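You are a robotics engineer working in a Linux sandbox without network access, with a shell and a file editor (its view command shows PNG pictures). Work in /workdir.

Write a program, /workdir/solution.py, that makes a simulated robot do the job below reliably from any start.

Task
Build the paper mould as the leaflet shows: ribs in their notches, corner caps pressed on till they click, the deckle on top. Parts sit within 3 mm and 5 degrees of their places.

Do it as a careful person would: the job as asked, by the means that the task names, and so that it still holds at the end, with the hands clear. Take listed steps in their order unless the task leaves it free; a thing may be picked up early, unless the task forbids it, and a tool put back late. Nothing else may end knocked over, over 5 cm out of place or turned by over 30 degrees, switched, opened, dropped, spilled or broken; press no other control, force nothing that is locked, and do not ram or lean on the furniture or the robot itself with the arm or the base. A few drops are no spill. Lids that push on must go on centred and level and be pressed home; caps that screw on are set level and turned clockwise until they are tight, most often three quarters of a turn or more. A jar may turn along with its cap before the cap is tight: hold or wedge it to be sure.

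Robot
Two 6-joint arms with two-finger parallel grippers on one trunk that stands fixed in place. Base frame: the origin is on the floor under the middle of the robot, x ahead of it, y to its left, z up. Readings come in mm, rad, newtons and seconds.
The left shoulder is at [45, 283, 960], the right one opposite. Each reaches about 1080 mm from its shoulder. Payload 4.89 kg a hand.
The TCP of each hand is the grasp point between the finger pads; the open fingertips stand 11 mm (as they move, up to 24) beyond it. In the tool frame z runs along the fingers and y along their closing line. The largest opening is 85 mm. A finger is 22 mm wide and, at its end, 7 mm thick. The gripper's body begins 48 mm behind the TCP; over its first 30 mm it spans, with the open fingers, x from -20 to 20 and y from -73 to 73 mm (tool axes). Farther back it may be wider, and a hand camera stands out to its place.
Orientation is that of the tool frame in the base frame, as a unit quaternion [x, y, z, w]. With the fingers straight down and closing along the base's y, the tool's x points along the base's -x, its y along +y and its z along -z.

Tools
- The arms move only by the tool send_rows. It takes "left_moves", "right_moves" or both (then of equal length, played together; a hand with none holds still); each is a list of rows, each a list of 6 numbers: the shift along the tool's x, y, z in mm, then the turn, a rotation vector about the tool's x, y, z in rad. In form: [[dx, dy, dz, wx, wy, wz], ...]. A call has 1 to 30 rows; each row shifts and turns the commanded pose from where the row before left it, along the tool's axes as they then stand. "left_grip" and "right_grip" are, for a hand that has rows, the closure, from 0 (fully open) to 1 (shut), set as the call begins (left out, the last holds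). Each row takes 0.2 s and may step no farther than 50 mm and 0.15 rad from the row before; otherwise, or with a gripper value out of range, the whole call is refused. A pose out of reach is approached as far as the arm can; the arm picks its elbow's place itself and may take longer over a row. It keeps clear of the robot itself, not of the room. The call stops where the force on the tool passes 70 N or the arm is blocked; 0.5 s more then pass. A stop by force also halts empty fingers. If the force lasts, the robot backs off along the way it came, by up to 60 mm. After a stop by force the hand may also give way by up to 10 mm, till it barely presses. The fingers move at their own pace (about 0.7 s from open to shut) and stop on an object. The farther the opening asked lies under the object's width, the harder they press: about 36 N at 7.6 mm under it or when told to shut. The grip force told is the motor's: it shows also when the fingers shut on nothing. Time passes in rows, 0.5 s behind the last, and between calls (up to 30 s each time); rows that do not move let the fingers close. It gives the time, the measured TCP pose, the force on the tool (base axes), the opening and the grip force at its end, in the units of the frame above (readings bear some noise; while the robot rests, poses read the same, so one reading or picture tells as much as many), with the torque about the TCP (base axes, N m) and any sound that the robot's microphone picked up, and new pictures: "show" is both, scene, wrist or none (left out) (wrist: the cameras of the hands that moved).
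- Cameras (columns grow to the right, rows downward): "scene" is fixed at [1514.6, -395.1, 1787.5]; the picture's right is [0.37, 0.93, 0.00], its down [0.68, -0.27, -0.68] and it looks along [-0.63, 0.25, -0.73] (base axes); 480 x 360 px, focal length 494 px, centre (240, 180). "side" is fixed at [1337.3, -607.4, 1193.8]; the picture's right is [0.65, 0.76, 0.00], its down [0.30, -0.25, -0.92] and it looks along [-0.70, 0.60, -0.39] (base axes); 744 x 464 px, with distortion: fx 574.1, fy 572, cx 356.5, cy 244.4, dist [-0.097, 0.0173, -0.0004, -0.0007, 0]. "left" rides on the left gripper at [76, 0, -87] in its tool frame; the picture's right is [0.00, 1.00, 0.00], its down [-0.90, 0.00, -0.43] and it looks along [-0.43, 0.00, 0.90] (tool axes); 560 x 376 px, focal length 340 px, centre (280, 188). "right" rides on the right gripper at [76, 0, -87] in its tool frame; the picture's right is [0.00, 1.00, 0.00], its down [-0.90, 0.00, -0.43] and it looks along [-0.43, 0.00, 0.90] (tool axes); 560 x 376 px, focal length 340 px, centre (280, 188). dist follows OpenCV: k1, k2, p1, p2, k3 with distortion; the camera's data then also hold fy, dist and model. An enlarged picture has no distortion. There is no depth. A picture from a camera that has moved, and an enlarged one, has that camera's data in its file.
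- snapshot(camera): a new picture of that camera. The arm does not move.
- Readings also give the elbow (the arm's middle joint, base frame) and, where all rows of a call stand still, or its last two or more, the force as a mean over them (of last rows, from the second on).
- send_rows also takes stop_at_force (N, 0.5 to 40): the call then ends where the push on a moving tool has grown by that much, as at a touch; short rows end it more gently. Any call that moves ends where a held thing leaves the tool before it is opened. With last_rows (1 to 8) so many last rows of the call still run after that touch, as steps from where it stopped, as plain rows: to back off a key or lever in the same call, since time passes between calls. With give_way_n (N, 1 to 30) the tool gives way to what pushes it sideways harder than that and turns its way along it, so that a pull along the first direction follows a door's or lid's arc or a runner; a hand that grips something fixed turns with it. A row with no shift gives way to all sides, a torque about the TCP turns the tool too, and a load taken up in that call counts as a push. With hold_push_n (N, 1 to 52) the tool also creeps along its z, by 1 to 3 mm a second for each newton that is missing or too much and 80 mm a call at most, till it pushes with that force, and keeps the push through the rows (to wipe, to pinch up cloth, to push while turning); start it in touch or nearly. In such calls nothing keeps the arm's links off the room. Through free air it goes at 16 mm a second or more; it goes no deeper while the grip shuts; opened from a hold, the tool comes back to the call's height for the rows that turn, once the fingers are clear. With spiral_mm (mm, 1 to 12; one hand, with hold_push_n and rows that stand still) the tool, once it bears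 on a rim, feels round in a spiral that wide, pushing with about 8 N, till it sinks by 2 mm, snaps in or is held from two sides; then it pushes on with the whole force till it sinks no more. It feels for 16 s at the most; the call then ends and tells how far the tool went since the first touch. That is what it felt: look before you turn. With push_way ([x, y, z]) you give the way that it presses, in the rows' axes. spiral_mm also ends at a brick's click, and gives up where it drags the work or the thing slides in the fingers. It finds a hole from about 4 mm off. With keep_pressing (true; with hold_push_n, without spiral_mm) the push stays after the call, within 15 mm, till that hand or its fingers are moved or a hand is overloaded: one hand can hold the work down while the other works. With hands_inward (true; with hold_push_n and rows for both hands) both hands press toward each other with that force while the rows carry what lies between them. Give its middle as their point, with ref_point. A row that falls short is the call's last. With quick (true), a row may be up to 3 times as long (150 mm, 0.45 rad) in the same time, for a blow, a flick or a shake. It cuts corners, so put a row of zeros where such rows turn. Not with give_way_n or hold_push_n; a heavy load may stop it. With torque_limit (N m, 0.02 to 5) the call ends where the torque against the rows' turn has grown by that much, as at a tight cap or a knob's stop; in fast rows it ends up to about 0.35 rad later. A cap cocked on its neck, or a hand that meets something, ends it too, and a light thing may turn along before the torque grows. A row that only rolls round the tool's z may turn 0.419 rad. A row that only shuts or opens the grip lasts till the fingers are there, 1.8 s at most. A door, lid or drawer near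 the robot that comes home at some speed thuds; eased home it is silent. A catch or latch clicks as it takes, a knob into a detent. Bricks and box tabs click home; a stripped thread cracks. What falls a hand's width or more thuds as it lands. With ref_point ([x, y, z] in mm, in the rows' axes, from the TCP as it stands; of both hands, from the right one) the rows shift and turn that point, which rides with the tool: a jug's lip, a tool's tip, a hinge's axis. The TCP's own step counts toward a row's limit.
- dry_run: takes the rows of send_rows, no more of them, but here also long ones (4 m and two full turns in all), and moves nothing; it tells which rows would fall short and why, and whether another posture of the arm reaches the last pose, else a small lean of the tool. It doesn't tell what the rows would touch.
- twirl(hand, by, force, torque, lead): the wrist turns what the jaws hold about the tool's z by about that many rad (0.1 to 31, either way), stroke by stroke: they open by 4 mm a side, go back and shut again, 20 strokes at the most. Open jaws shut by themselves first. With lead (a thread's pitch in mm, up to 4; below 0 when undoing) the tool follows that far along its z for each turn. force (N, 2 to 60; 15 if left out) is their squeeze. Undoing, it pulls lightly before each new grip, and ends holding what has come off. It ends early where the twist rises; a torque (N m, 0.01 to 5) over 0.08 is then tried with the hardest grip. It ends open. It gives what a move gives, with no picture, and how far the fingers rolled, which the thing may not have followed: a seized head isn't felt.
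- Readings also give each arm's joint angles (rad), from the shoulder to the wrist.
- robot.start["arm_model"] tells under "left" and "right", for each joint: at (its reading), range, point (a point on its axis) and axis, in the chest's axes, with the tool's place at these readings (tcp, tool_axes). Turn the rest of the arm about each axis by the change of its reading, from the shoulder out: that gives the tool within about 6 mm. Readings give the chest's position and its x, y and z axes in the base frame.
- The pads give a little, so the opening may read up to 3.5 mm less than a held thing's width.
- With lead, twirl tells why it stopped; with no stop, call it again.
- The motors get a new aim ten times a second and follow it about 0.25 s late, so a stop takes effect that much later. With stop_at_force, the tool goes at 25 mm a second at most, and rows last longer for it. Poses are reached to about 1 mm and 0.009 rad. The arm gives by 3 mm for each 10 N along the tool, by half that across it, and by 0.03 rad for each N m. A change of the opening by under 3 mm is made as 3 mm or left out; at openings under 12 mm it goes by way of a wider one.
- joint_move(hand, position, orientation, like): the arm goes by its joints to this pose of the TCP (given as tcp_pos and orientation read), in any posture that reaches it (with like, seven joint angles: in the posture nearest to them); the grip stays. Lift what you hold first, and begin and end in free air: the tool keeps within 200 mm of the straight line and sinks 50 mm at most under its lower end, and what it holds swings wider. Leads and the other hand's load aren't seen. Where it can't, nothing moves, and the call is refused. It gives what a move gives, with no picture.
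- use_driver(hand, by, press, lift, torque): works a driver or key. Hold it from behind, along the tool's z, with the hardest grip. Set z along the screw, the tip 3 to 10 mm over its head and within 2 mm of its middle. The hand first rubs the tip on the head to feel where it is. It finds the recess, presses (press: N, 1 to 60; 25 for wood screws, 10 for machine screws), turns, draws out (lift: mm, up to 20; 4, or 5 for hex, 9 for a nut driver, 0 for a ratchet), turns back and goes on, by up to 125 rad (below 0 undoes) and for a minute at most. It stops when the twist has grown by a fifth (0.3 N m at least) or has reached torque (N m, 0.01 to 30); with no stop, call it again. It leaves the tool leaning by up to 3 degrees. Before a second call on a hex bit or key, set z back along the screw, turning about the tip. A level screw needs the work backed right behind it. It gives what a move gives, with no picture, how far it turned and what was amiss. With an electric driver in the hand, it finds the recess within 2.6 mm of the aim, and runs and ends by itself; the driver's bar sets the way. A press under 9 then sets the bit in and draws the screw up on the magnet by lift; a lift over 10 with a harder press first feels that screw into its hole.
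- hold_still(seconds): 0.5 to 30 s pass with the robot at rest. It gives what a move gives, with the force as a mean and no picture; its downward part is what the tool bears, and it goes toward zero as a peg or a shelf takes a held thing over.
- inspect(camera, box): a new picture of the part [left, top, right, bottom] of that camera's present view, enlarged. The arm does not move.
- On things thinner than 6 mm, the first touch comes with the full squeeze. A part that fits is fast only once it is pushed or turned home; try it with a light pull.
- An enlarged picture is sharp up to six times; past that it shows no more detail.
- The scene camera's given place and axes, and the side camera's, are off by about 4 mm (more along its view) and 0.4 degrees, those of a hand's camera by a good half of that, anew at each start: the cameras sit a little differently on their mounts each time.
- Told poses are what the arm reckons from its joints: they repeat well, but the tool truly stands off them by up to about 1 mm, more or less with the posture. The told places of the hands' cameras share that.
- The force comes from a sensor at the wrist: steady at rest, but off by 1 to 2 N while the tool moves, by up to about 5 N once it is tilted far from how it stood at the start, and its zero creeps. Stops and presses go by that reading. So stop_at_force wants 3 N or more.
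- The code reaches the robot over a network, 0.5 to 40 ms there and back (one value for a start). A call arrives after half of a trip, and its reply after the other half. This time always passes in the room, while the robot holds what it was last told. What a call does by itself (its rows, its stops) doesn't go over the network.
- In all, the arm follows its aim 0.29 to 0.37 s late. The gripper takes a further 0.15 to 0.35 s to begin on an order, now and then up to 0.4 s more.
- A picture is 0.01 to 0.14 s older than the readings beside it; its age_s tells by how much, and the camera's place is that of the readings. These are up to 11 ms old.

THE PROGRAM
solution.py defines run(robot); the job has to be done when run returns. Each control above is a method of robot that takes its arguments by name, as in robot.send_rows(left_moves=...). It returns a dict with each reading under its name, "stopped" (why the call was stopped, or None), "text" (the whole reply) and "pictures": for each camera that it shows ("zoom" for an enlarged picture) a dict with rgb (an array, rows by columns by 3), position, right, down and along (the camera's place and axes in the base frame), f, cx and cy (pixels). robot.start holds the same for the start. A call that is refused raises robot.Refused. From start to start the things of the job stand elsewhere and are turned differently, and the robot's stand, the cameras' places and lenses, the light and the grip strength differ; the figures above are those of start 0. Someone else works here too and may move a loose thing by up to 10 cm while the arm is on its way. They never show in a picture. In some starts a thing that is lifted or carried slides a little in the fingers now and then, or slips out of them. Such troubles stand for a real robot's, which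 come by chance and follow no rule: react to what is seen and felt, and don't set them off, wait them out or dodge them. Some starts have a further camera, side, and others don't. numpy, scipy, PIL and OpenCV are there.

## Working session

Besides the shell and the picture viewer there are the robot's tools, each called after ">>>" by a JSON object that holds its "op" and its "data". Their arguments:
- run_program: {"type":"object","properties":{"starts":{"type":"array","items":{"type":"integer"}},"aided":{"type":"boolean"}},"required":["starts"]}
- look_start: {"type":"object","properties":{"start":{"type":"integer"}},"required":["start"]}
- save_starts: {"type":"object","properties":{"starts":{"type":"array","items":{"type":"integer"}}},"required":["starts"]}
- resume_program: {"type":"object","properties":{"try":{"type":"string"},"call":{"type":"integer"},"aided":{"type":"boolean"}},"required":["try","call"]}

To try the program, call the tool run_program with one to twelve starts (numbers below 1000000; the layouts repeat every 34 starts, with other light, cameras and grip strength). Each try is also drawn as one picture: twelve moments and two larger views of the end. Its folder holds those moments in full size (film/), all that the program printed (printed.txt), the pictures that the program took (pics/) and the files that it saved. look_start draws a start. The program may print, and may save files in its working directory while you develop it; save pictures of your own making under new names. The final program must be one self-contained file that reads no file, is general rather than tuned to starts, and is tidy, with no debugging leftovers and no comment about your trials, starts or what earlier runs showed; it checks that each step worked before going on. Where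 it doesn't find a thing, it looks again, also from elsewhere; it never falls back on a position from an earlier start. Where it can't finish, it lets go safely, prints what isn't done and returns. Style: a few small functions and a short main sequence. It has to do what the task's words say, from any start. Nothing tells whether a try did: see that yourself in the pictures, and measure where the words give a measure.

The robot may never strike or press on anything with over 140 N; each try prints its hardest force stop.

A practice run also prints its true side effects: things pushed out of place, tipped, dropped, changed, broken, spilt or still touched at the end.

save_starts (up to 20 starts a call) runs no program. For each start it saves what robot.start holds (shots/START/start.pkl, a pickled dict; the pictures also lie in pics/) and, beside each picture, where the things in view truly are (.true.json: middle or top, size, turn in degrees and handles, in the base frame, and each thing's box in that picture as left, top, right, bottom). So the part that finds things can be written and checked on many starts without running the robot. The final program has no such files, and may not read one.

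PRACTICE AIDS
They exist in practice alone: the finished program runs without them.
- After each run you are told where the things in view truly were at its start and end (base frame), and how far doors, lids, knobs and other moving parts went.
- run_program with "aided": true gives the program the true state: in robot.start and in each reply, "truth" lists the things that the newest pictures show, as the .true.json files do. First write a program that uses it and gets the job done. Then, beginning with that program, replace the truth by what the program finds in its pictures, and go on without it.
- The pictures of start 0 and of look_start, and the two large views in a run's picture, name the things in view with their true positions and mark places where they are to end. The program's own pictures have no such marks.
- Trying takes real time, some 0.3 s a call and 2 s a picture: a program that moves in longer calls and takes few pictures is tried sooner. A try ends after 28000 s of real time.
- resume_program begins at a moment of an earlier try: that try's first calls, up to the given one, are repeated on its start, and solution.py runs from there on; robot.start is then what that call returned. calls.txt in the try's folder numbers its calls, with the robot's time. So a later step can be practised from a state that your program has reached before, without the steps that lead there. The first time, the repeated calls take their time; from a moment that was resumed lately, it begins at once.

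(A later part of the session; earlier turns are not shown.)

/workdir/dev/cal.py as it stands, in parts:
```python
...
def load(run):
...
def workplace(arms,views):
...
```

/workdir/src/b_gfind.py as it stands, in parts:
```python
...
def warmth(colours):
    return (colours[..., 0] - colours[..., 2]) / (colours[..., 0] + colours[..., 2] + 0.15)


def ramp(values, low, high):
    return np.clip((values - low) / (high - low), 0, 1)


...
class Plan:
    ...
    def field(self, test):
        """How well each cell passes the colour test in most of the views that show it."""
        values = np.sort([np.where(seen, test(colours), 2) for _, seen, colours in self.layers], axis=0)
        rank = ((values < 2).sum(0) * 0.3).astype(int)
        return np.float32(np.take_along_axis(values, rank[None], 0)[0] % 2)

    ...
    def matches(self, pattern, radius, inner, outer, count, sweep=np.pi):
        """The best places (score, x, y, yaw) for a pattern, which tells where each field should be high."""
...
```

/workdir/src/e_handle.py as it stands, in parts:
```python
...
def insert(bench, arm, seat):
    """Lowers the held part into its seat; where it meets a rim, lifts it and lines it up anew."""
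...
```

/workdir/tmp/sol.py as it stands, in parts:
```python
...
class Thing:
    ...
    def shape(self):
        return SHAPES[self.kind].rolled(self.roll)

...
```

```bash
cd /workdir; cat > dev/wp.py <<'EOF'
import sys
sys.path.insert(0,'/workdir/dev')
from cal import *
run=sys.argv[1]
arms,views=load(run)
rows=[]
for n in (8,14):
    score,mat,plan=workplace(arms,views[:n])
    sheet = plan.matches(leaflet_pattern, 270, plan.field(is_paper), plan.field(is_table), 1, 1.2)[0]
    print(n,score,mat.place,np.array(sheet),[a.table_blue for a in arms.values()])
    rows.append(np.hstack([plan.field(t) for t in (is_mat,is_part,is_table,is_paper)])*255)
top=cv2.cvtColor(np.uint8(np.vstack(rows)),cv2.COLOR_GRAY2BGR)
th=[cv2.resize(np.uint8(v.rgb[...,::-1]),(257,172)) for v in views[:14]]
bot=np.vstack([np.hstack(th[:7]),np.hstack(th[7:14])])
W=min(top.shape[1],bot.shape[1])
cv2.imwrite('/workdir/tmp/wp.png',np.vstack([top[:,:W],bot[:,:W]]))
EOF
python3 dev/wp.py 044_start228
```

```text
8 0.7618414 [650. -80. 740.] [  0.04 876.    98.     0.26] [array([184.55, 200.16, 199.7 ], dtype=float32), array([159.46, 179.81, 183.18], dtype=float32)]
14 0.7830954 [650. -80. 740.] [  0.06 776.   232.    -0.52] [array([188.47, 203.85, 203.35], dtype=float32), array([150.42, 169.88, 173.44], dtype=float32)]
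```

```bash
cd /workdir; cat src/b_gfind.py
```

```text
def calibrate(things, views, others=(), reaches=(12, 9, 7, 5, 3, 2, 1.5, 1, 1)):
    """Adjusts the cameras' mounts together with the poses of these level things."""
    arms = list(dict.fromkeys(view.arm for view in views))
    spread = np.concatenate([[3, 3, 3, 0.006, 0.006, 0.006]] * len(arms) + [[9, 9, 5, 0.001, 0.001, 0.1]] * len(things))
    edges = edges_in(things, views, others)
    starts = [arm.told_mount for arm in arms] + [thing.pose for thing in things]
    for reach in reaches:
        poses = [arm.mount for arm in arms] + [thing.pose for thing in things]
        lhs = np.diag(1 / spread ** 2)
        rhs = -lhs @ np.concatenate([step_between(a, b) for a, b in zip(starts, poses)])
        for e in edges:
            e.measure(reach)
            offset, weight = e.equations()
            effect = np.zeros((len(offset), len(poses), 6))
            effect[:, arms.index(e.view.arm)] = e.by_mount
            effect[:, len(arms) + things.index(e.thing)] = e.by_pose
            effect = effect.reshape(len(offset), -1)
            lhs += 0.6 * effect.T * weight @ effect
            rhs += 0.6 * effect.T * weight @ offset
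        steps = np.linalg.solve(lhs, rhs).reshape(-1, 6)
        for arm, step in zip(arms, steps):
            arm.mount = arm.mount @ stepped(step)
        for thing, step in zip(things, steps[len(arms):]):
            thing.pose = thing.pose @ stepped(step)
    return support(edges)


# ---------------------------------------------------------------- finding things on the table

def warmth(colours):
    return (colours[..., 0] - colours[..., 2]) / (colours[..., 0] + colours[..., 2] + 0.15)


def ramp(values, low, high):
    return np.clip((values - low) / (high - low), 0, 1)


def is_table(colours):
    return ramp(warmth(colours), 0.09, 0.04) * ramp(colours[..., 1], 0.4, 0.6)


def is_mat(colours):
    return ramp(colours[..., 1], 0.85, 0.7) * ramp(warmth(colours), 0.22, 0.16)


def is_paper(colours):
    return ramp(colours[..., 0], 1.1, 1.3) * ramp(warmth(colours), 0.08, 0.12) * ramp(warmth(colours), 0.28, 0.24)


def is_part(colours):
    """Wood, copper and brass, and the glints on them."""
    glint = ramp(colours[..., 0], 1.25, 1.4) * ramp(warmth(colours), 0.06, 0.1)
    return np.maximum(ramp(warmth(colours), 0.14, 0.26), glint)


def is_brass_spot(colours):
    """Cells of a plan that are yellower than what lies round them."""
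    green, blue = colours[..., 1], colours[..., 2]
    yellow = np.uint8(255 * ramp((green - blue) / (green + blue + 0.05), 0, 1))
    return ramp(yellow / 255 - cv2.medianBlur(yellow, 15) / 255, 0.03, 0.1)


def is_cap(colours):
    """The colour of a part, or a small brass spot, which still shows where glare has paled the cap's top."""
    return np.maximum(is_part(colours), is_brass_spot(colours))


class Plan:
    """A level slice of the room, coloured from several views (1, 1, 1 is the table's blue)."""

    CELL = 2.0

    def __init__(self, views, centre, half):
        x, y = np.meshgrid(*[np.arange(c - h, c + h, self.CELL) for c, h in zip(centre, half)])
        self.points = np.dstack([x, y, np.full_like(x, centre[2])])
        self.layers = []
        for view in views:
            pixels = view.project(self.points)
            seen = view.inside(pixels)
            seen[seen] = ~view.behind_fingers(self.points[seen], 4.0)
            self.layers.append((view, seen, view.colours(pixels) / view.arm.table_blue))

    def blank(self, things):
        """Takes the cells that these things hide out of each view."""
        for view, seen, _ in self.layers if things else ():
            hidden = np.zeros(view.rgb.shape[:2], np.uint8)
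            for thing in things:
                for b in thing.shape.solid + [[-1.5], [1.5]]:
                    corners = apply(thing.pose, list(itertools.product(*b.T)))
                    if apply(np.linalg.inv(view.camera), corners)[:, 2].min() > 30:
                        cv2.fillConvexPoly(hidden, cv2.convexHull(np.int32(np.rint(view.project(corners)))), 1)
            column, row = np.rint(view.project(self.points[seen])).astype(int).T
            seen[seen] = hidden[row, column] == 0

    def field(self, test):
        """How well each cell passes the colour test in most of the views that show it."""
        values = np.sort([np.where(seen, test(colours), 2) for _, seen, colours in self.layers], axis=0)
        rank = ((values < 2).sum(0) * 0.3).astype(int)
        return np.float32(np.take_along_axis(values, rank[None], 0)[0] % 2)

    def unseen(self):
        return ~np.any([seen for _, seen, _ in self.layers], axis=0)

    def matches(self, pattern, radius, inner, outer, count, sweep=np.pi):
        """The best places (score, x, y, yaw) for a pattern, which tells where each field should be high."""
        size = int((radius + 10) / self.CELL)
        cells = np.dstack(np.meshgrid(*[np.arange(-size, size + 1) * self.CELL] * 2))
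        turns = np.linspace(-sweep / 2, sweep / 2, max(1, int(sweep * radius / 5)), endpoint=False)
        best, turn, found = np.zeros_like(inner), np.zeros_like(inner), []
        for yaw in turns:
            under, around = (cv2.filter2D(field, -1, k / k.sum(), borderType=cv2.BORDER_CONSTANT)
                             for field, k in zip((inner, outer), np.float32(pattern(cells @ turned(z=yaw)[:2, :2]))))
            turn[under * around ** 2 > best] = yaw
            best = np.maximum(best, under * around ** 2)
        for _ in range(count):
            at = np.unravel_index(best.argmax(), best.shape)
            found.append((best[at], *self.points[at][:2], turn[at]))
            local = (self.points - self.points[at]) @ turned(z=turn[at])[:3, :2]
            best[np.hypot(local[..., 0] / (10 + radius), local[..., 1] / 10) < 1] = 0
        return found


def outline_pattern(boxes):
    """The pattern of a part: its colour inside these boxes and a free rim round them, the ends counting most."""
    def pattern(cells):
        off = box_distance(cells, boxes[:, :, :2])
        ends = 1 + 2 * (np.abs(cells[..., 0]) > boxes[:, 1, 0].max() - 8)
        return ramp(off, 0, -2) * ends, ramp(off, 1, 3) * ramp(off, 9, 7) * ends
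    return pattern


def leaflet_pattern(cells):
    """Paper along the leaflet's lower edge, with table before it and beside it."""
    x, y = np.abs(cells[..., 0]), cells[..., 1]
    band = (y > 0) & (y < 24)
    return (x < 210) & band, ((x < 210) & (y < 0) & (y > -8)) | ((x > 220) & (x < 270) & band)


LYING_SPREAD = [3, 3, 1.0, 0.03, 0.008, 0.05]


def best_views(thing, views, count=3):
    """The views that show the thing nearest and most fully."""
    points = thing.outline
    shown = [(view.inside(view.project(points), 6) & ~view.behind_fingers(points)).mean() for view in views]
    worth = [share ** 2 * view.f / np.linalg.norm(view.camera[:3, 3] - thing.place)
             for share, view in zip(shown, views)]
    return [views[i] for i in np.argsort(worth)[::-1][:count] if shown[i] > 0.3]


def recognise(kind, pose, views, others):
    """Fits a part of this kind at about this pose, either way round; gives its support and the part."""
    trials = []
    for flip in (0, np.pi) if kind == "side rail" else (0,):
        thing = Thing(kind, pose @ turned(z=flip))
        chosen = best_views(thing, views)
        search([thing], chosen, others, 3.0, (0, 1) if kind == "cap" else (0, 1, 5))
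        trials.append((fit([thing], chosen, others, LYING_SPREAD, (2, 1.5, 1, 0.6)), thing))
    return max(trials, key=lambda trial: trial[0])


def find_parts(kinds, plan, views, known, table):
    """Looks in the plan for one part of each listed kind, the largest first."""
    found = []
    plan.blank(known)
    for kind in [kind for kind in SHAPES if kind in kinds]:
        seen = plan.field(is_cap if kind == "cap" else is_part)
        off = np.min([thing.plan_distance(plan.points) for thing in known + found] + [seen + 99], axis=0)
        warm, free = np.float32(seen * (off > 2)), np.float32(np.maximum(1 - seen, off < 4))
        shape, wanted = SHAPES[kind], kinds.count(kind)
        places = plan.matches(outline_pattern(shape.solid), np.linalg.norm(shape.half), warm, free,
                              wanted + (8 if kind == "cap" else 3), 0 if kind == "cap" else np.pi)
        height = table + (REST_HEIGHT if kind == "screen" else 0.7)
        trials = [(score, *recognise(kind, lying(x, y, height, yaw), views, known + found))
                  for score, x, y, yaw in places if score > 0.45]
        DEBUG('trials', kind, trials)
        trials = sorted([t for t in trials if t[0] * t[1] > 0.42], key=lambda t: -t[0] * t[1])
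        new = [thing for _, _, thing in trials[:wanted]]
        plan.blank(new)
        found += new
    return found


# The ways in which a part can come to lie: quarter turns about x, and half turns about the upright.
LIES = {"side rail": list(itertools.product((0, 1, 3), (0, 1))), "end rail": [(0, 0), (1, 0), (1, 1), (2, 0)],
        "rib": [(0, 0), (1, 0)], "deckle": [(0, 0)], "cap": [(0, 0)] + [(3, k / 6) for k in range(12)]}
LEANING_SPREAD = [5, 5, 4, 0.15, 0.08, 0.05]


def resting_pose(thing, others, table):
    """How the thing would come to rest if it were let down on to the table and the other things."""
    level = levelled(thing.pose)
    under = np.vstack([np.mgrid[x0 + 2:x1 - 1:3, y0 + 2:y1 - 1:3, z:z + 1].reshape(3, -1).T
                       for (x0, y0, z), (x1, y1, _) in thing.shape.solid])
    floor = np.maximum(np.max([other.top_at(apply(level, under)) for other in others], axis=0), table) - under[:, 2]
    slopes = np.array(list(itertools.product(np.linspace(-0.6, 0.6, 121) if thing.kind != "cap" else [0],
                                             np.linspace(-0.3, 0.3, 31) if thing.kind == "deckle" else [0])))
    heights = (floor - slopes @ under[:, :2].T).max(1) + 0.01 * np.abs(slopes).sum(1)
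    pitch, roll = np.arctan(slopes[heights.argmin()])
    return shifted(z=heights.min() - level[2, 3]) @ level @ turned(x=roll, y=-pitch)


def recognise_fallen(kind, x, y, yaw, views, others, table):
    """Fits a part near this place in all the ways it can lie; gives the support and the part for each."""
    for roll, turn in LIES[kind]:
        thing = Thing(kind, lying(x, y, table, yaw + turn * np.pi), roll)
        chosen = best_views(thing, views, 4)
        for reach in (9.0 if kind != "cap" else 5.0, 3.0):
            thing.pose = resting_pose(thing, others, table)
            search([thing], chosen, others, reach)
        if thing.place[2] < table + 3.5 or kind == "cap":
            yield fit([thing], chosen, others, LYING_SPREAD[:5] + [3 / thing.radius], (2.5, 2, 1.5, 1, 0.6)), thing
            continue
        for twist in (0,) if kind == "deckle" else (0, -0.4, 0.4):
            middle = thing.height / 2
            leaning = thing.at(thing.pose @ shifted(z=middle) @ turned(x=twist) @ shifted(z=-middle))
            search([leaning], chosen, others, 6.0, (1, 2, 4))
            fit([leaning], chosen, others, LEANING_SPREAD, (3, 2.5, 2))
            yield fit([leaning], chosen, others, LEANING_SPREAD, (2, 1.5, 1, 0.6)), leaning


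def find_fallen(last, views, others, table):
    """The support and the likeliest part of this kind round its last place, however it lies and on whatever."""
    kind, near = last.kind, last.place
    shape, small = SHAPES[kind].rolled(int(kind == "rib")), kind == "cap"
    screens = [other for other in others if other.kind == "screen" and small]
    known = [other for other in others if other.kind == kind
             or other.kind != "mat" and all(screen.plan_distance(other.place) > 0 for screen in screens)]
    places = []
    for height in (6, 18, 32):
        plan = Plan(views, (*near[:2], table + height), (280, 280))
        plan.blank(known)
        warm = plan.field(is_brass_spot if small else is_part)
        places += plan.matches(outline_pattern(shape.solid), np.linalg.norm(shape.half),
                               warm + np.float32(0.35 * plan.unseen()), 1 - warm, 2, 0 if small else np.pi)
    places = sorted(places, reverse=True)[:4]
    if kind == "deckle":
        places += [(0.8, near[0] + x, near[1] + y, yaw_of(last.pose)) for x in (-20, 0, 20) for y in (-20, 0, 20)]
    trials = [(score ** 2 * fitting, fitting, thing) for score, *place in places if score > 0.4
              for fitting, thing in recognise_fallen(kind, *place, views, others, table)]
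    DEBUG("fallen", [tuple(round(v, 2) for v in place[:3]) for place in places[:4]], " ".join(f"{t[2].roll}:{t[1]:.2f}" for t in sorted(trials, key=lambda t: -t[0])[:6]))
    return max(trials, key=lambda trial: trial[0], default=(0, 0, None))[1:]
```

View /workdir/tmp/wp.png

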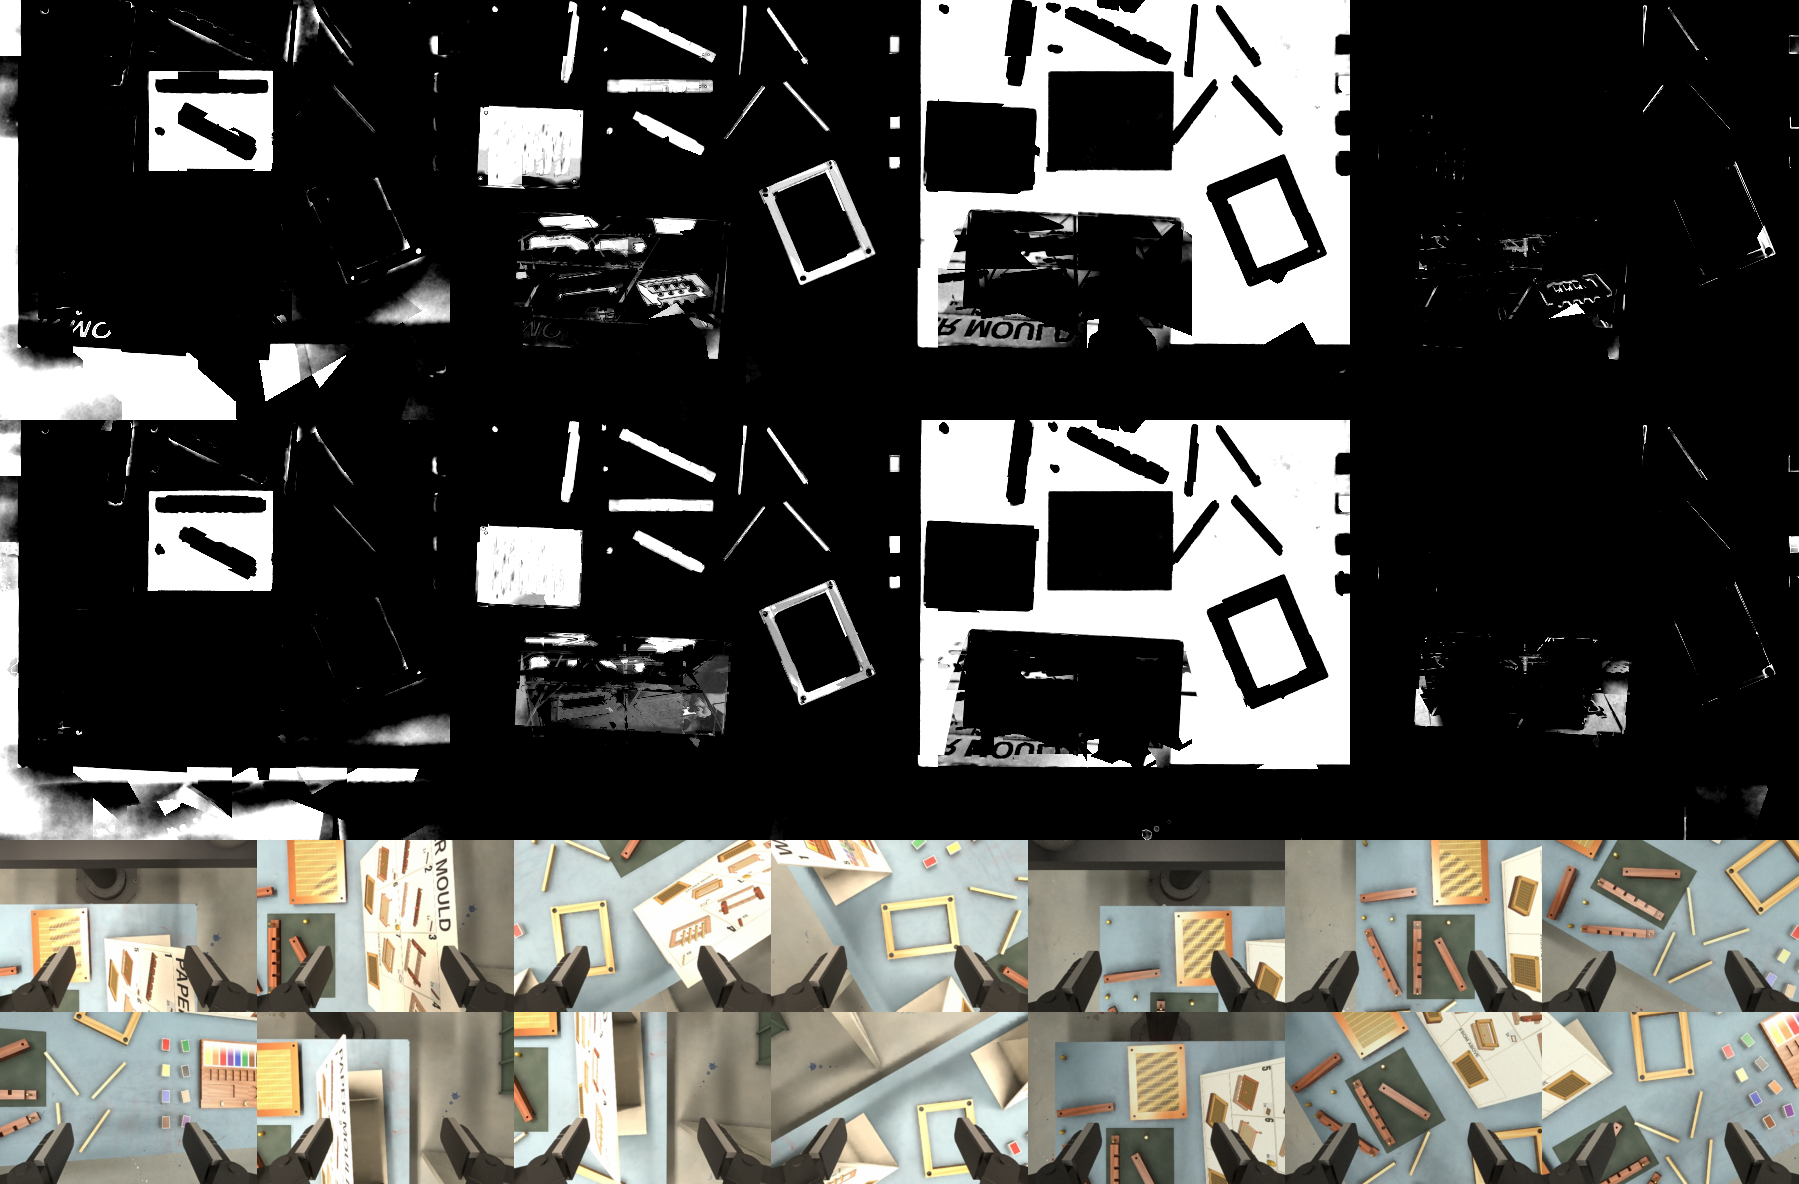

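```bash
cd /workdir; cat src/d_bench.py; cat dev/wp.py dev/cal.py dev/cal3.py
```

```text
# ---------------------------------------------------------------- the bench and what lies on it

KIT = ["side rail"] * 2 + ["end rail"] * 2 + ["rib"] * 4 + ["screen"] + ["cap"] * 4 + ["deckle"]
TABLE_HEIGHT, LEAFLET_HEIGHT, LEAFLET_SLOPE = 740.0, 265.0, 1.1
LEAFLET_BOXES = box(-225, 225, 0, 300, -150, 2)[None]
CALIBRATION_VIEWS = [(-1.9, 0, 230), (0, 0, 230), (1.9, 0, 230), (1.57, 0.45, 190), (0, 0.45, 190), (0, -0.1, 160)]


class Bench:
    """The robot and what it knows: mat, leaflet, free ground, loose parts and parts in place."""

    def __init__(self, robot):
        self.robot, self.table, self.heard = robot, TABLE_HEIGHT, []
        self.arms = [Arm(self, side) for side in ("left", "right")]
        self.mat = self.leaflet = self.plan = self.ground = self.at_hand = None
        self.loose, self.built, self.setbacks, self.dice = [], {}, 0, np.random.default_rng(0)

    @property
    def parts(self):
        return self.loose + list(self.built.values())

    @property
    def site(self):
        """The ground that the frame will cover."""
        return Thing("screen", self.mat.pose)

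    @property
    def loose_screen(self):
        return next((part for part in self.loose if part.kind == "screen"), None)

    def nearest_arm(self, point):
        return min(self.arms, key=lambda arm: np.linalg.norm(arm.base - point))

    def send(self, paths, **options):
        """Plays lists of poses on one or both arms; gives the reason if the call was stopped."""
        reply = self.robot.send_rows(**{arm.side + "_moves": arm.rows(p) for arm, p in paths.items()}, **options)
        for arm in self.arms:
            arm.read(reply)
        stopped = reply["stopped"] or ("out of reach" if "out of reach" in reply["text"] else None)
        for arm, poses in paths.items():
            arm.aim = arm.pose if stopped else poses[-1]
        self.heard.append(str(reply.get("heard")))
        return stopped

    def clicked(self):
        return "snap" in "".join(self.heard)

    def whim(self, count):
        """Random extra costs that grow with the step's setbacks, so that a failed choice is not just repeated."""
        return (self.dice.random(count) + self.dice.random()) * max(0, self.setbacks - 1) * 2

    def leaflet_gap(self, points):
        """Distance to the leaflet; till that is found, to the height of its top."""
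        if self.leaflet is None:
            return points[..., 2] - self.table - LEAFLET_HEIGHT
        return box_distance(apply(np.linalg.inv(self.leaflet @ turned(x=LEAFLET_SLOPE)), points), LEAFLET_BOXES)

    def look_at(self, arm, point, distance, towards=UP):
        """A view of the point, in a list that is empty if the arm cannot get one."""
        pose, cost = arm.outlook(point, distance, towards)
        if np.isinf(cost):
            return []
        arm.travel(pose)
        return [arm.view()]

    def sweep(self, xs, ys, distance):
        """Views down on a grid of table points: the first row by the left arm, the last by the right."""
        views = []
        for arm, y in zip((self.arms[0], self.arms[1]), ys):
            for x in xs:
                views += self.look_at(arm, np.array([x, y, self.table]), distance)
        return views

    def find_workplace(self):
        """Finds the mat and the leaflet from high above; gives the views."""
        for arm in self.arms:
            arm.rise(self.table + 370 - arm.aim[2, 3], 45.0)
        views = []
        for xs, ys in (((330, 560, 790, 1000), (170, -160)), ((440, 670, 900), (300, -30))):
            views += self.sweep(xs, ys, 460)
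            for arm in self.arms:
                pixels = np.vstack([view.rgb.reshape(-1, 3)[::7] for view in views if view.arm is arm])
                arm.table_blue = np.median(pixels[warmth(pixels / 150) < np.percentile(warmth(pixels / 150), 12)], 0)
            plan, mat = Plan(views, (680, 100, self.table), (450, 420)), Thing("mat", None)
            green, table = plan.field(is_mat), plan.field(is_table)
            score, x, y, yaw = plan.matches(outline_pattern(mat.shape.solid), mat.radius,
                                            green + 0.3 * plan.field(is_part), 1 - green, 1)[0]
            sheet = plan.matches(leaflet_pattern, 270, plan.field(is_paper), table, 1, 1.2)[0]
            DEBUG("workplace", score, x, y, yaw, sheet)
            if score > 0.35 and sheet[0] > 0.12:
                mat.pose = lying(x, y, self.table, yaw)
                self.mat, self.leaflet = mat, lying(*sheet[1:3], self.table, sheet[3])
                return views
        raise Trouble("the mat and the leaflet were not found")

    def mat_views(self, twist):
        """Views of the mat by both arms from several ways, all turned by twist."""
        views = []
        for arm in self.arms[::-1]:
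            way = unit((self.mat.place - arm.base) * [1, 1, 0])
            for yaw, pitch, height in CALIBRATION_VIEWS:
                for back in (0, 60, 120):
                    pose = (lying(*self.mat.place - back * way, np.arctan2(way[1], way[0]) + yaw + twist)
                            @ shifted(z=height) @ FINGERS_DOWN @ turned(y=pitch))
                    if arm.can_take([pose], 15)[0]:
                        arm.travel(pose)
                        views.append(arm.view())
                        break
        return views

    def fit_mat(self, views):
        """Fits the mat and the cameras' mounts from several first guesses, as parts may hide its edges."""
        trials = []
        for x, y in itertools.product((0, -8, 8), repeat=2):
            mat = self.mat.at(self.mat.pose @ shifted(x, y))
            for arm in self.arms:
                arm.mount = arm.told_mount
            trials.append((calibrate([mat], views), mat, [arm.mount for arm in self.arms]))
        fitting, self.mat, mounts = max(trials, key=lambda trial: trial[0])
        for arm, mount in zip(self.arms, mounts):
            arm.mount = mount
        self.mat.pose = levelled(self.mat.pose)
        DEBUG("calibration", fitting, self.mat.pose, [step_between(arm.told_mount, arm.mount) for arm in self.arms])
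        return fitting

    def calibrate_cameras(self, overview):
        """Looks at the mat from several ways, to learn its place and how the cameras truly sit."""
        views = []
        for twist, enough in ((0, 0.55), (-0.6, 0.4)):
            views += self.mat_views(twist)
            if self.fit_mat(views + best_views(self.mat, overview, 4)) > enough:
                self.table = self.mat.place[2]
                return views
        raise Trouble("the cameras could not be set on the mat")

    def search_views(self, near):
        """Ever further sets of views: round a point, if one is given, then of the whole table."""
        if near is not None:
            yield [view for x, y in ((-70, -60), (70, -60), (70, 60), (-70, 60))
                   for view in self.look_at(self.nearest_arm(near), np.r_[near[:2] + (x, y), self.table], 280)]
        for xs, ys, distance in (((-260, -20, 220, 400), (90, -150), 400), ((-330, -170, 0, 170, 330), (40, -200), 300),
                                 ((-250, -80, 90, 260), (160, -80), 300)):
            yield self.sweep(self.mat.place[0] + xs, self.mat.place[1] + ys, distance)

    def find_missing_parts(self, views=(), near=None):
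        """Looks for the parts whose places are not known, till all are found."""
        seen = []
        for more in itertools.chain([views], self.search_views(near)):
            seen += more
            if seen:
                plan = Plan(seen, (*self.mat.place[:2] + (40, 20), self.table + 8), (500, 340))
                self.loose += find_parts(self.missing(), plan, seen, self.parts, self.table)
                self.plan = self.plan or plan
            if not self.missing():
                break
        DEBUG("loose", self.loose, self.missing())

    def side_views(self, thing):
        """Slanting views of a thing from both its sides, with enlarged ones of a cap."""
        views = []
        for side in (-1, 1):
            towards = np.cos(0.5) * UP + side * np.sin(0.5) * levelled(thing.pose)[:3, 1]
            sight = thing.place + 8 * UP, 215 + thing.radius / 2, towards
            arm = min(self.arms, key=lambda arm: arm.outlook(*sight)[1] + 0.2 * arm.parked)
            for view in self.look_at(arm, *sight):
                views += [view, arm.view(sight[0], 3.0)] if thing.kind == "cap" else [view]
        return views

    def find_lost_part(self, last):
        """Looks for a part that may have fallen, round where it last was: from above, then from its sides."""
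        if last.kind not in LIES or last.kind not in self.missing():
            return
        views, others = next(self.search_views(last.place)), self.parts + [self.mat]
        fitting, part = find_fallen(last, views, others, self.table) if views else (0, None)
        for doubt in (1.0, 0.75):
            if part and fitting <= doubt:
                views += self.side_views(part)
                fitting, part = find_fallen(part, views, others, self.table)
        DEBUG("lost", fitting, part and part.roll, part and part.pose, views)
        if fitting > 0.5:
            self.loose.append(part)

    def find_again(self, parts, handled):
        """Finds these parts anew: first those that may lie fallen over, then the upright ones, then what is left."""
        for part in parts:
            if part is handled or part.roll or part.leans:
                self.find_lost_part(part)
        if self.missing():
            self.find_missing_parts(near=handled and handled.place)
        for part in parts:
            self.find_lost_part(part)

    def missing(self):
        """The kinds of the parts whose places are not known."""
        kinds = list(KIT)
        for part in self.parts:
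            kinds.remove(part.kind)
        return kinds

    def map_ground(self):
        """Notes, for each cell of the plan, how far the bare table reaches round it."""
        bare = self.plan.field(is_table) > 0.5
        for thing in self.parts + [self.mat]:
            off = thing.plan_distance(self.plan.points)
            if thing.kind != "screen":
                bare |= off < 7
        bare = cv2.morphologyEx(np.uint8(bare), cv2.MORPH_CLOSE, np.ones((3, 3), np.uint8))
        self.ground = Plan.CELL * cv2.distanceTransform(np.pad(bare, 1), cv2.DIST_L2, 3)[1:-1, 1:-1]

    def survey(self):
        """Finds the workplace, sets the cameras on it, and finds the parts and the free ground."""
        overview = self.find_workplace()
        self.find_missing_parts(overview + self.calibrate_cameras(overview))
        self.map_ground()

    def room_at(self, points):
        cells = np.rint((points[..., :2] - self.plan.points[0, 0, :2]) / Plan.CELL).astype(int)
        cells = np.clip(cells, 0, np.array(self.ground.shape[::-1]) - 1)
        return self.ground[cells[..., 1], cells[..., 0]]

    def check_direction(self, rail, view):
        """Makes sure from close by that a side rail's notches open the way that was thought."""
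        reverse, others = rail.at(rail.pose @ turned(z=np.pi)), [part for part in self.parts if part is not rail]
        fitting, reverse_fitting = (fit([way], [view], others, LYING_SPREAD) for way in (rail, reverse))
        DEBUG("direction", fitting, reverse_fitting)
        if reverse_fitting > max(fitting + 0.03, 0.6):
            rail.pose = reverse.pose
            raise Trouble("a side rail lies the other way round")

    def label_contrast(self, rail):
        """How much more brass the middle of the rail's outer face looks than the rest of it."""
        label = apply(rail.pose, [[x, -11.8, z] for x in range(-22, 23, 2) for z in range(6, 17, 2)])
        wood = apply(rail.pose, [[s * x, -11.2, z] for s in (-1, 1) for x in range(34, 60, 2) for z in range(6, 17, 2)])
        arms = sorted(self.arms, key=lambda arm: np.linalg.norm(arm.base - rail.place))
        for lean, arm in itertools.product((0.7, 0.45), arms):
            towards = np.cos(lean) * UP - np.sin(lean) * rail.pose[:3, 1]
            for view in self.look_at(arm, rail.place + 11 * UP, 240, towards):
                search([rail], [view], self.parts, 3.0)
                self.check_direction(rail, view)
                view, shades = arm.view(rail.place + 11 * UP, 2.5), []
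                for points in (label, wood):
                    shown = view.shows(points, [part for part in self.parts if part is not rail])
                    if shown.mean() > 0.3 and unit(rail.place - view.camera[:3, 3]) @ rail.pose[:3, 1] > 0.25:
                        red, green, blue = (view.colours(view.project(points[shown]))[:, 0] / arm.table_blue).T
                        shades.append(np.median((green - blue) / (red + green + blue + 0.05)))
                DEBUG("label", shades, view)
                if len(shades) == 2:
                    return shades[0] - shades[1]
        return None

    def labelled_rail(self):
        """The loose side rail that bears the brass label."""
        rails = [part for part in self.loose if part.kind == "side rail"]
        contrasts = [self.label_contrast(rail) for rail in rails]
        known = [c for c in contrasts if c is not None]
        if not known:
            raise Trouble("the side rails' outer faces could not be seen")
        return rails[int(np.argmax([0.06 if c is None else c for c in contrasts]))]
import sys
sys.path.insert(0,'/workdir/dev')
from cal import *
run=sys.argv[1]
arms,views=load(run)
rows=[]
for n in (8,14):
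    score,mat,plan=workplace(arms,views[:n])
    sheet = plan.matches(leaflet_pattern, 270, plan.field(is_paper), plan.field(is_table), 1, 1.2)[0]
    print(n,score,mat.place,np.array(sheet),[a.table_blue for a in arms.values()])
    rows.append(np.hstack([plan.field(t) for t in (is_mat,is_part,is_table,is_paper)])*255)
top=cv2.cvtColor(np.uint8(np.vstack(rows)),cv2.COLOR_GRAY2BGR)
th=[cv2.resize(np.uint8(v.rgb[...,::-1]),(257,172)) for v in views[:14]]
bot=np.vstack([np.hstack(th[:7]),np.hstack(th[7:14])])
W=min(top.shape[1],bot.shape[1])
cv2.imwrite('/workdir/tmp/wp.png',np.vstack([top[:,:W],bot[:,:W]]))
"""Offline replay of the survey from a run's pictures."""
import sys,glob,json,pickle,types,os
import numpy as np, cv2
from PIL import Image
np.set_printoptions(precision=2,suppress=True,linewidth=200)
src="".join(open(f).read() for f in sorted(glob.glob('/workdir/src/*.py')))
G={'DEBUG':lambda *a:None}
exec(compile(src,'sol','exec'),G); globals().update({k:v for k,v in G.items() if not k.startswith('__')})
class FakeArm:
    def __init__(s,side): s.side=side; s.gap=85.1
def load(run):
    arms={}
    for side in('left','right'):
        a=FakeArm(side)
        a.told_mount=np.eye(4); a.told_mount[:3,3]=[76,0,-87]
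        t=0.4443
        a.told_mount[:3,:3]=np.column_stack([[0,1,0],[-np.cos(t),0,-np.sin(t)],[-np.sin(t),0,np.cos(t)]])
        a.mount=a.told_mount; arms[side]=a
    calls=[l.split()[-1] for l in open(f'/workdir/runs/{run}/calls.txt')]
    fs=sorted(f for f in glob.glob(f'/workdir/runs/{run}/pics/*.json') if not os.path.basename(f).startswith('000') and ('left' in f or 'right' in f))
    fs.sort(key=lambda f:int(os.path.basename(f).split('_')[0]))
    views=[]
    for f in fs[:20]:
        p=json.load(open(f)); p['rgb']=np.array(Image.open(f[:-4]+'png').convert('RGB'))
        a=arms['left' if 'left' in f else 'right']
        a.pose=camera_pose(p)@np.linalg.inv(a.told_mount)
        v=View(p,a); v.name=os.path.basename(f); views.append(v)
    return arms,views
def workplace(arms,views):
    for arm in arms.values():
        pixels = np.vstack([view.rgb.reshape(-1, 3)[::7] for view in views if view.arm is arm])
        arm.table_blue = np.median(pixels[warmth(pixels / 150) < np.percentile(warmth(pixels / 150), 12)], 0)
    plan, mat = Plan(views, (680, 100, 740.), (450, 420)), Thing("mat", None)
    green = plan.field(is_mat)
    score, x, y, yaw = plan.matches(outline_pattern(mat.shape.solid), mat.radius, green + 0.3 * plan.field(is_part), 1 - green, 1)[0]
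    mat.pose=lying(x,y,740.,yaw)
    return score,mat,plan
if __name__=='__main__':
    arms,views=load(sys.argv[1])
    score,mat,plan=workplace(arms,views[:8])
    print(score,mat.place,np.degrees(yaw_of(mat.pose)))
    cv2.imwrite('/workdir/tmp/green.png',np.hstack([plan.field(is_mat),plan.field(is_part),plan.field(is_table)])*255)
    vs=views[8:]+best_views(mat,views[:8],4)
    f=calibrate([mat],vs)
    print(f,mat.place,np.degrees(yaw_of(mat.pose)),[step_between(a.told_mount,a.mount)*[1,1,1,1e3,1e3,1e3] for a in arms.values()])
import sys,time,itertools
sys.path.insert(0,'/workdir/dev')
from cal import *
def one(run):
    try:
        arms,views=load(run)
        if len(views)<20: return None
        score,mat,plan=workplace(arms,views[:8])
        vs=views[8:]+best_views(mat,views[:8],4)
        start=mat.pose; out=[]
        for dx,dy in itertools.product((0,-8,8),repeat=2):
            for a in arms.values(): a.mount=a.told_mount
            m=mat.at(start@shifted(dx,dy))
            f=calibrate([m],vs); out.append((f,m.place-[0,20,0]))
        err=lambda p:np.abs((p[:2]+25)%50-25).max()
        f,p=max(out,key=lambda t:t[0])
        wrong=max([t[0] for t in out if err(t[1])>2.5],default=0)
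        return (err(p),f,wrong,err(start[:3,3]-[0,20,0]),sum(err(t[1])<1.5 for t in out),out[0][0],run)
    except Exception as e: return None
if __name__=='__main__':
    from multiprocessing import Pool
    runs=[os.path.basename(r) for pat in sys.argv[1:] for r in sorted(glob.glob('/workdir/runs/'+pat))]
    with Pool(2) as p: res=[r for r in p.imap(one,runs) if r]
    print(len(res))
    fm=lambda r:"err %.1f fit %.2f wrong %.2f coarse %.0f good %d first %.2f %s"%r
    for k in (lambda r:-r[0],lambda r:r[1]-r[2],lambda r:-r[3],lambda r:r[4]):
        print(*[fm(r) for r in sorted(res,key=k)[:5]],sep='\n'); print()
```

```bash
cd /workdir; cat > dev/wp2.py <<'EOF'
import sys
sys.path.insert(0,'/workdir/dev')
from cal import *
def p1(c): return ramp(c[...,0],1.1,1.3)*ramp(warmth(c),0.28,0.24)
def p2(c): return ramp(c[...,0],1.05,1.25)*ramp(warmth(c),0.0,0.04)*ramp(warmth(c),0.28,0.24)
def one(run):
    try:
        arms,views=load(run)
        if len(views)<14: return None
        score,mat,plan=workplace(arms,views[:8])
        t=plan.field(is_table)
        out=[]
        for f in (is_paper,p1,p2):
            p=plan.field(f)
            out.append(plan.matches(leaflet_pattern,270,p,t,1,1.2)[0])
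        p=plan.field(p2)
        out.append(plan.matches(leaflet_pattern,270,p,np.float32(t*(1-p)),1,1.2)[0])
        return run,np.array(out),np.array([a.table_blue for a in arms.values()]),mat.place
    except Exception as e: return None
if __name__=='__main__':
    from multiprocessing import Pool
    runs={}
    for r in sorted(glob.glob('/workdir/runs/*_start*')):
        b=os.path.basename(r)
        if int(b[:3])>=14 and len(glob.glob(r+'/pics/*.json'))>20: runs[b.split('_')[1]]=b
    runs=list(runs.values()); print(len(runs),flush=True)
    with Pool(os.cpu_count()) as p: res=[r for r in p.imap(one,runs) if r]
    pickle.dump(res,open('/workdir/tmp/wp2.pkl','wb'))
EOF
nproc; ls runs | wc -l; time python3 dev/wp2.py
```

```text
2
225
148
real	8m36.767s
user	16m50.069s
sys	0m9.782s
```

```bash
cd /workdir; python3 - <<'EOF'
import pickle,numpy as np
np.set_printoptions(precision=2,suppress=True,linewidth=200)
res=pickle.load(open('tmp/wp2.pkl','rb'))
S=np.array([r[1] for r in res])
print(len(res))
for k in range(4):
    s=S[:,k,0]; d=S[:,k,1:]-S[:,0,1:]
    ok=S[:,0,0]>0.12
    print(k,np.percentile(s,[0,1,3,10,50]),np.abs(d[ok]).max(0),np.percentile(np.abs(d[ok]),95,axis=0))
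for r in sorted(res,key=lambda r:r[1][0,0])[:10]:
    print(r[0],r[1].ravel(),r[2].ravel())
print()
for k in (1,2,3):
  for r in sorted(res,key=lambda r:-np.abs(r[1][k,1:3]-r[1][0,1:3]).max())[:4]:
    print(k,r[0],r[1].ravel(),r[2].ravel())
  for r in sorted(res,key=lambda r:r[1][k,0])[:3]:
    print(k,'low',r[0],r[1].ravel(),r[2].ravel())
EOF
```

```text
148
0 [0.19 0.29 0.33 0.41 0.51] [0. 0. 0.] [0. 0. 0.]
1 [0.27 0.32 0.37 0.44 0.52] [4.   2.   0.02] [0. 0. 0.]
2 [0.29 0.33 0.39 0.46 0.55] [4.   2.   0.02] [2. 0. 0.]
3 [0.29 0.33 0.37 0.44 0.54] [4.   2.   0.02] [2.   1.3  0.02]
036_start208 [  0.19 684.   178.     0.     0.56 684.   178.     0.     0.58 684.   178.     0.     0.58 684.   178.     0.  ] [182.29 205.72 222.39 164.81 180.82 190.58]
039_start220 [  0.26 652.   354.     0.     0.27 652.   354.     0.     0.29 652.   354.     0.     0.29 652.   354.     0.  ] [151.99 164.81 169.69 167.39 184.21 189.51]
024_start129 [  0.31 692.   234.     0.06   0.45 690.   236.     0.04   0.49 690.   236.     0.04   0.49 690.   236.     0.04] [164.9  182.29 187.32 163.55 175.27 178.42]
029_start186 [  0.31 652.   350.     0.     0.32 652.   350.     0.     0.33 652.   350.     0.     0.33 652.   350.     0.  ] [140.31 156.91 163.71 157.67 171.56 182.96]
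022_start118 [  0.33 650.   356.     0.     0.33 650.   356.     0.     0.34 650.   356.     0.     0.34 650.   356.     0.  ] [118.07 141.48 153.18 144.09 161.18 171.44]
019_start105 [  0.33 586.   160.    -0.13   0.36 586.   160.    -0.13   0.38 586.   160.    -0.13   0.38 586.   160.    -0.13] [131.28 160.01 182.72 171.71 191.54 206.59]
028_start152 [  0.33 652.   356.     0.     0.33 652.   356.     0.     0.33 652.   356.     0.     0.33 652.   356.     0.  ] [111.84 133.32 146.57 151.4  175.68 191.61]
039_start221 [  0.37 570.   194.    -0.04   0.4  570.   194.    -0.04   0.41 570.   194.    -0.04   0.37 572.   194.    -0.04] [116.65 141.44 161.11 149.16 178.9  202.91]
032_start185 [  0.38 664.   136.     0.     0.49 666.   138.     0.02   0.5  666.   138.     0.02   0.5  666.   138.     0.02] [160.12 179.77 187.41 164.39 182.92 186.55]
038_start210 [  0.38 606.   228.     0.17   0.45 604.   226.     0.15   0.49 604.   226.     0.15   0.49 604.   226.     0.15] [138.41 151.73 158.17 201.43 220.03 226.03]

1 021_start102 [  0.6  704.   228.     0.13   0.61 708.   228.     0.15   0.62 704.   228.     0.13   0.62 704.   228.     0.13] [113.04 133.79 151.94 160.21 175.81 189.08]
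1 024_start129 [  0.31 692.   234.     0.06   0.45 690.   236.     0.04   0.49 690.   236.     0.04   0.49 690.   236.     0.04] [164.9  182.29 187.32 163.55 175.27 178.42]
1 023_start132 [  0.41 720.   214.     0.06   0.41 722.   214.     0.06   0.43 722.   214.     0.06   0.43 722.   214.     0.06] [113.14 139.19 156.3  148.41 172.78 189.36]
1 026_start38 [  0.51 680.   174.     0.     0.52 678.   174.    -0.02   0.54 678.   174.    -0.02   0.54 678.   174.    -0.02] [131.   152.11 164.96 143.56 162.82 170.53]
1 low 039_start220 [  0.26 652.   354.     0.     0.27 652.   354.     0.     0.29 652.   354.     0.     0.29 652.   354.     0.  ] [151.99 164.81 169.69 167.39 184.21 189.51]
1 low 029_start186 [  0.31 652.   350.     0.     0.32 652.   350.     0.     0.33 652.   350.     0.     0.33 652.   350.     0.  ] [140.31 156.91 163.71 157.67 171.56 182.96]
1 low 022_start118 [  0.33 650.   356.     0.     0.33 650.   356.     0.     0.34 650.   356.     0.     0.34 650.   356.     0.  ] [118.07 141.48 153.18 144.09 161.18 171.44]
2 030_start169 [  0.43 562.   194.     0.02   0.43 562.   194.     0.02   0.46 558.   192.     0.     0.46 558.   192.     0.  ] [132.18 151.38 157.22 163.16 161.17 156.43]
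2 033_start196 [  0.51 692.   194.     0.06   0.54 692.   194.     0.06   0.56 688.   192.     0.06   0.56 688.   192.     0.06] [141.11 160.89 169.57 152.13 169.61 174.95]
2 022_start110 [  0.53 604.   152.    -0.09   0.55 604.   152.    -0.09   0.57 602.   152.    -0.09   0.56 604.   152.    -0.09] [110.37 130.58 146.27 132.43 152.76 168.23]
2 024_start129 [  0.31 692.   234.     0.06   0.45 690.   236.     0.04   0.49 690.   236.     0.04   0.49 690.   236.     0.04] [164.9  182.29 187.32 163.55 175.27 178.42]
2 low 039_start220 [  0.26 652.   354.     0.     0.27 652.   354.     0.     0.29 652.   354.     0.     0.29 652.   354.     0.  ] [151.99 164.81 169.69 167.39 184.21 189.51]
2 low 029_start186 [  0.31 652.   350.     0.     0.32 652.   350.     0.     0.33 652.   350.     0.     0.33 652.   350.     0.  ] [140.31 156.91 163.71 157.67 171.56 182.96]
2 low 028_start152 [  0.33 652.   356.     0.     0.33 652.   356.     0.     0.33 652.   356.     0.     0.33 652.   356.     0.  ] [111.84 133.32 146.57 151.4  175.68 191.61]
3 030_start157 [  0.55 654.   206.     0.     0.56 654.   206.     0.     0.57 654.   206.     0.     0.57 658.   206.     0.02] [137.75 147.75 153.12 161.53 174.34 184.24]
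3 030_start169 [  0.43 562.   194.     0.02   0.43 562.   194.     0.02   0.46 558.   192.     0.     0.46 558.   192.     0.  ] [132.18 151.38 157.22 163.16 161.17 156.43]
3 033_start196 [  0.51 692.   194.     0.06   0.54 692.   194.     0.06   0.56 688.   192.     0.06   0.56 688.   192.     0.06] [141.11 160.89 169.57 152.13 169.61 174.95]
3 039_start219 [  0.47 662.   140.     0.     0.48 662.   140.     0.     0.49 662.   140.     0.     0.49 666.   140.     0.  ] [104.42 126.17 140.76 117.76 144.97 162.18]
3 low 039_start220 [  0.26 652.   354.     0.     0.27 652.   354.     0.     0.29 652.   354.     0.     0.29 652.   354.     0.  ] [151.99 164.81 169.69 167.39 184.21 189.51]
3 low 029_start186 [  0.31 652.   350.     0.     0.32 652.   350.     0.     0.33 652.   350.     0.     0.33 652.   350.     0.  ] [140.31 156.91 163.71 157.67 171.56 182.96]
3 low 028_start152 [  0.33 652.   356.     0.     0.33 652.   356.     0.     0.33 652.   356.     0.     0.33 652.   356.     0.  ] [111.84 133.32 146.57 151.4  175.68 191.61]
```

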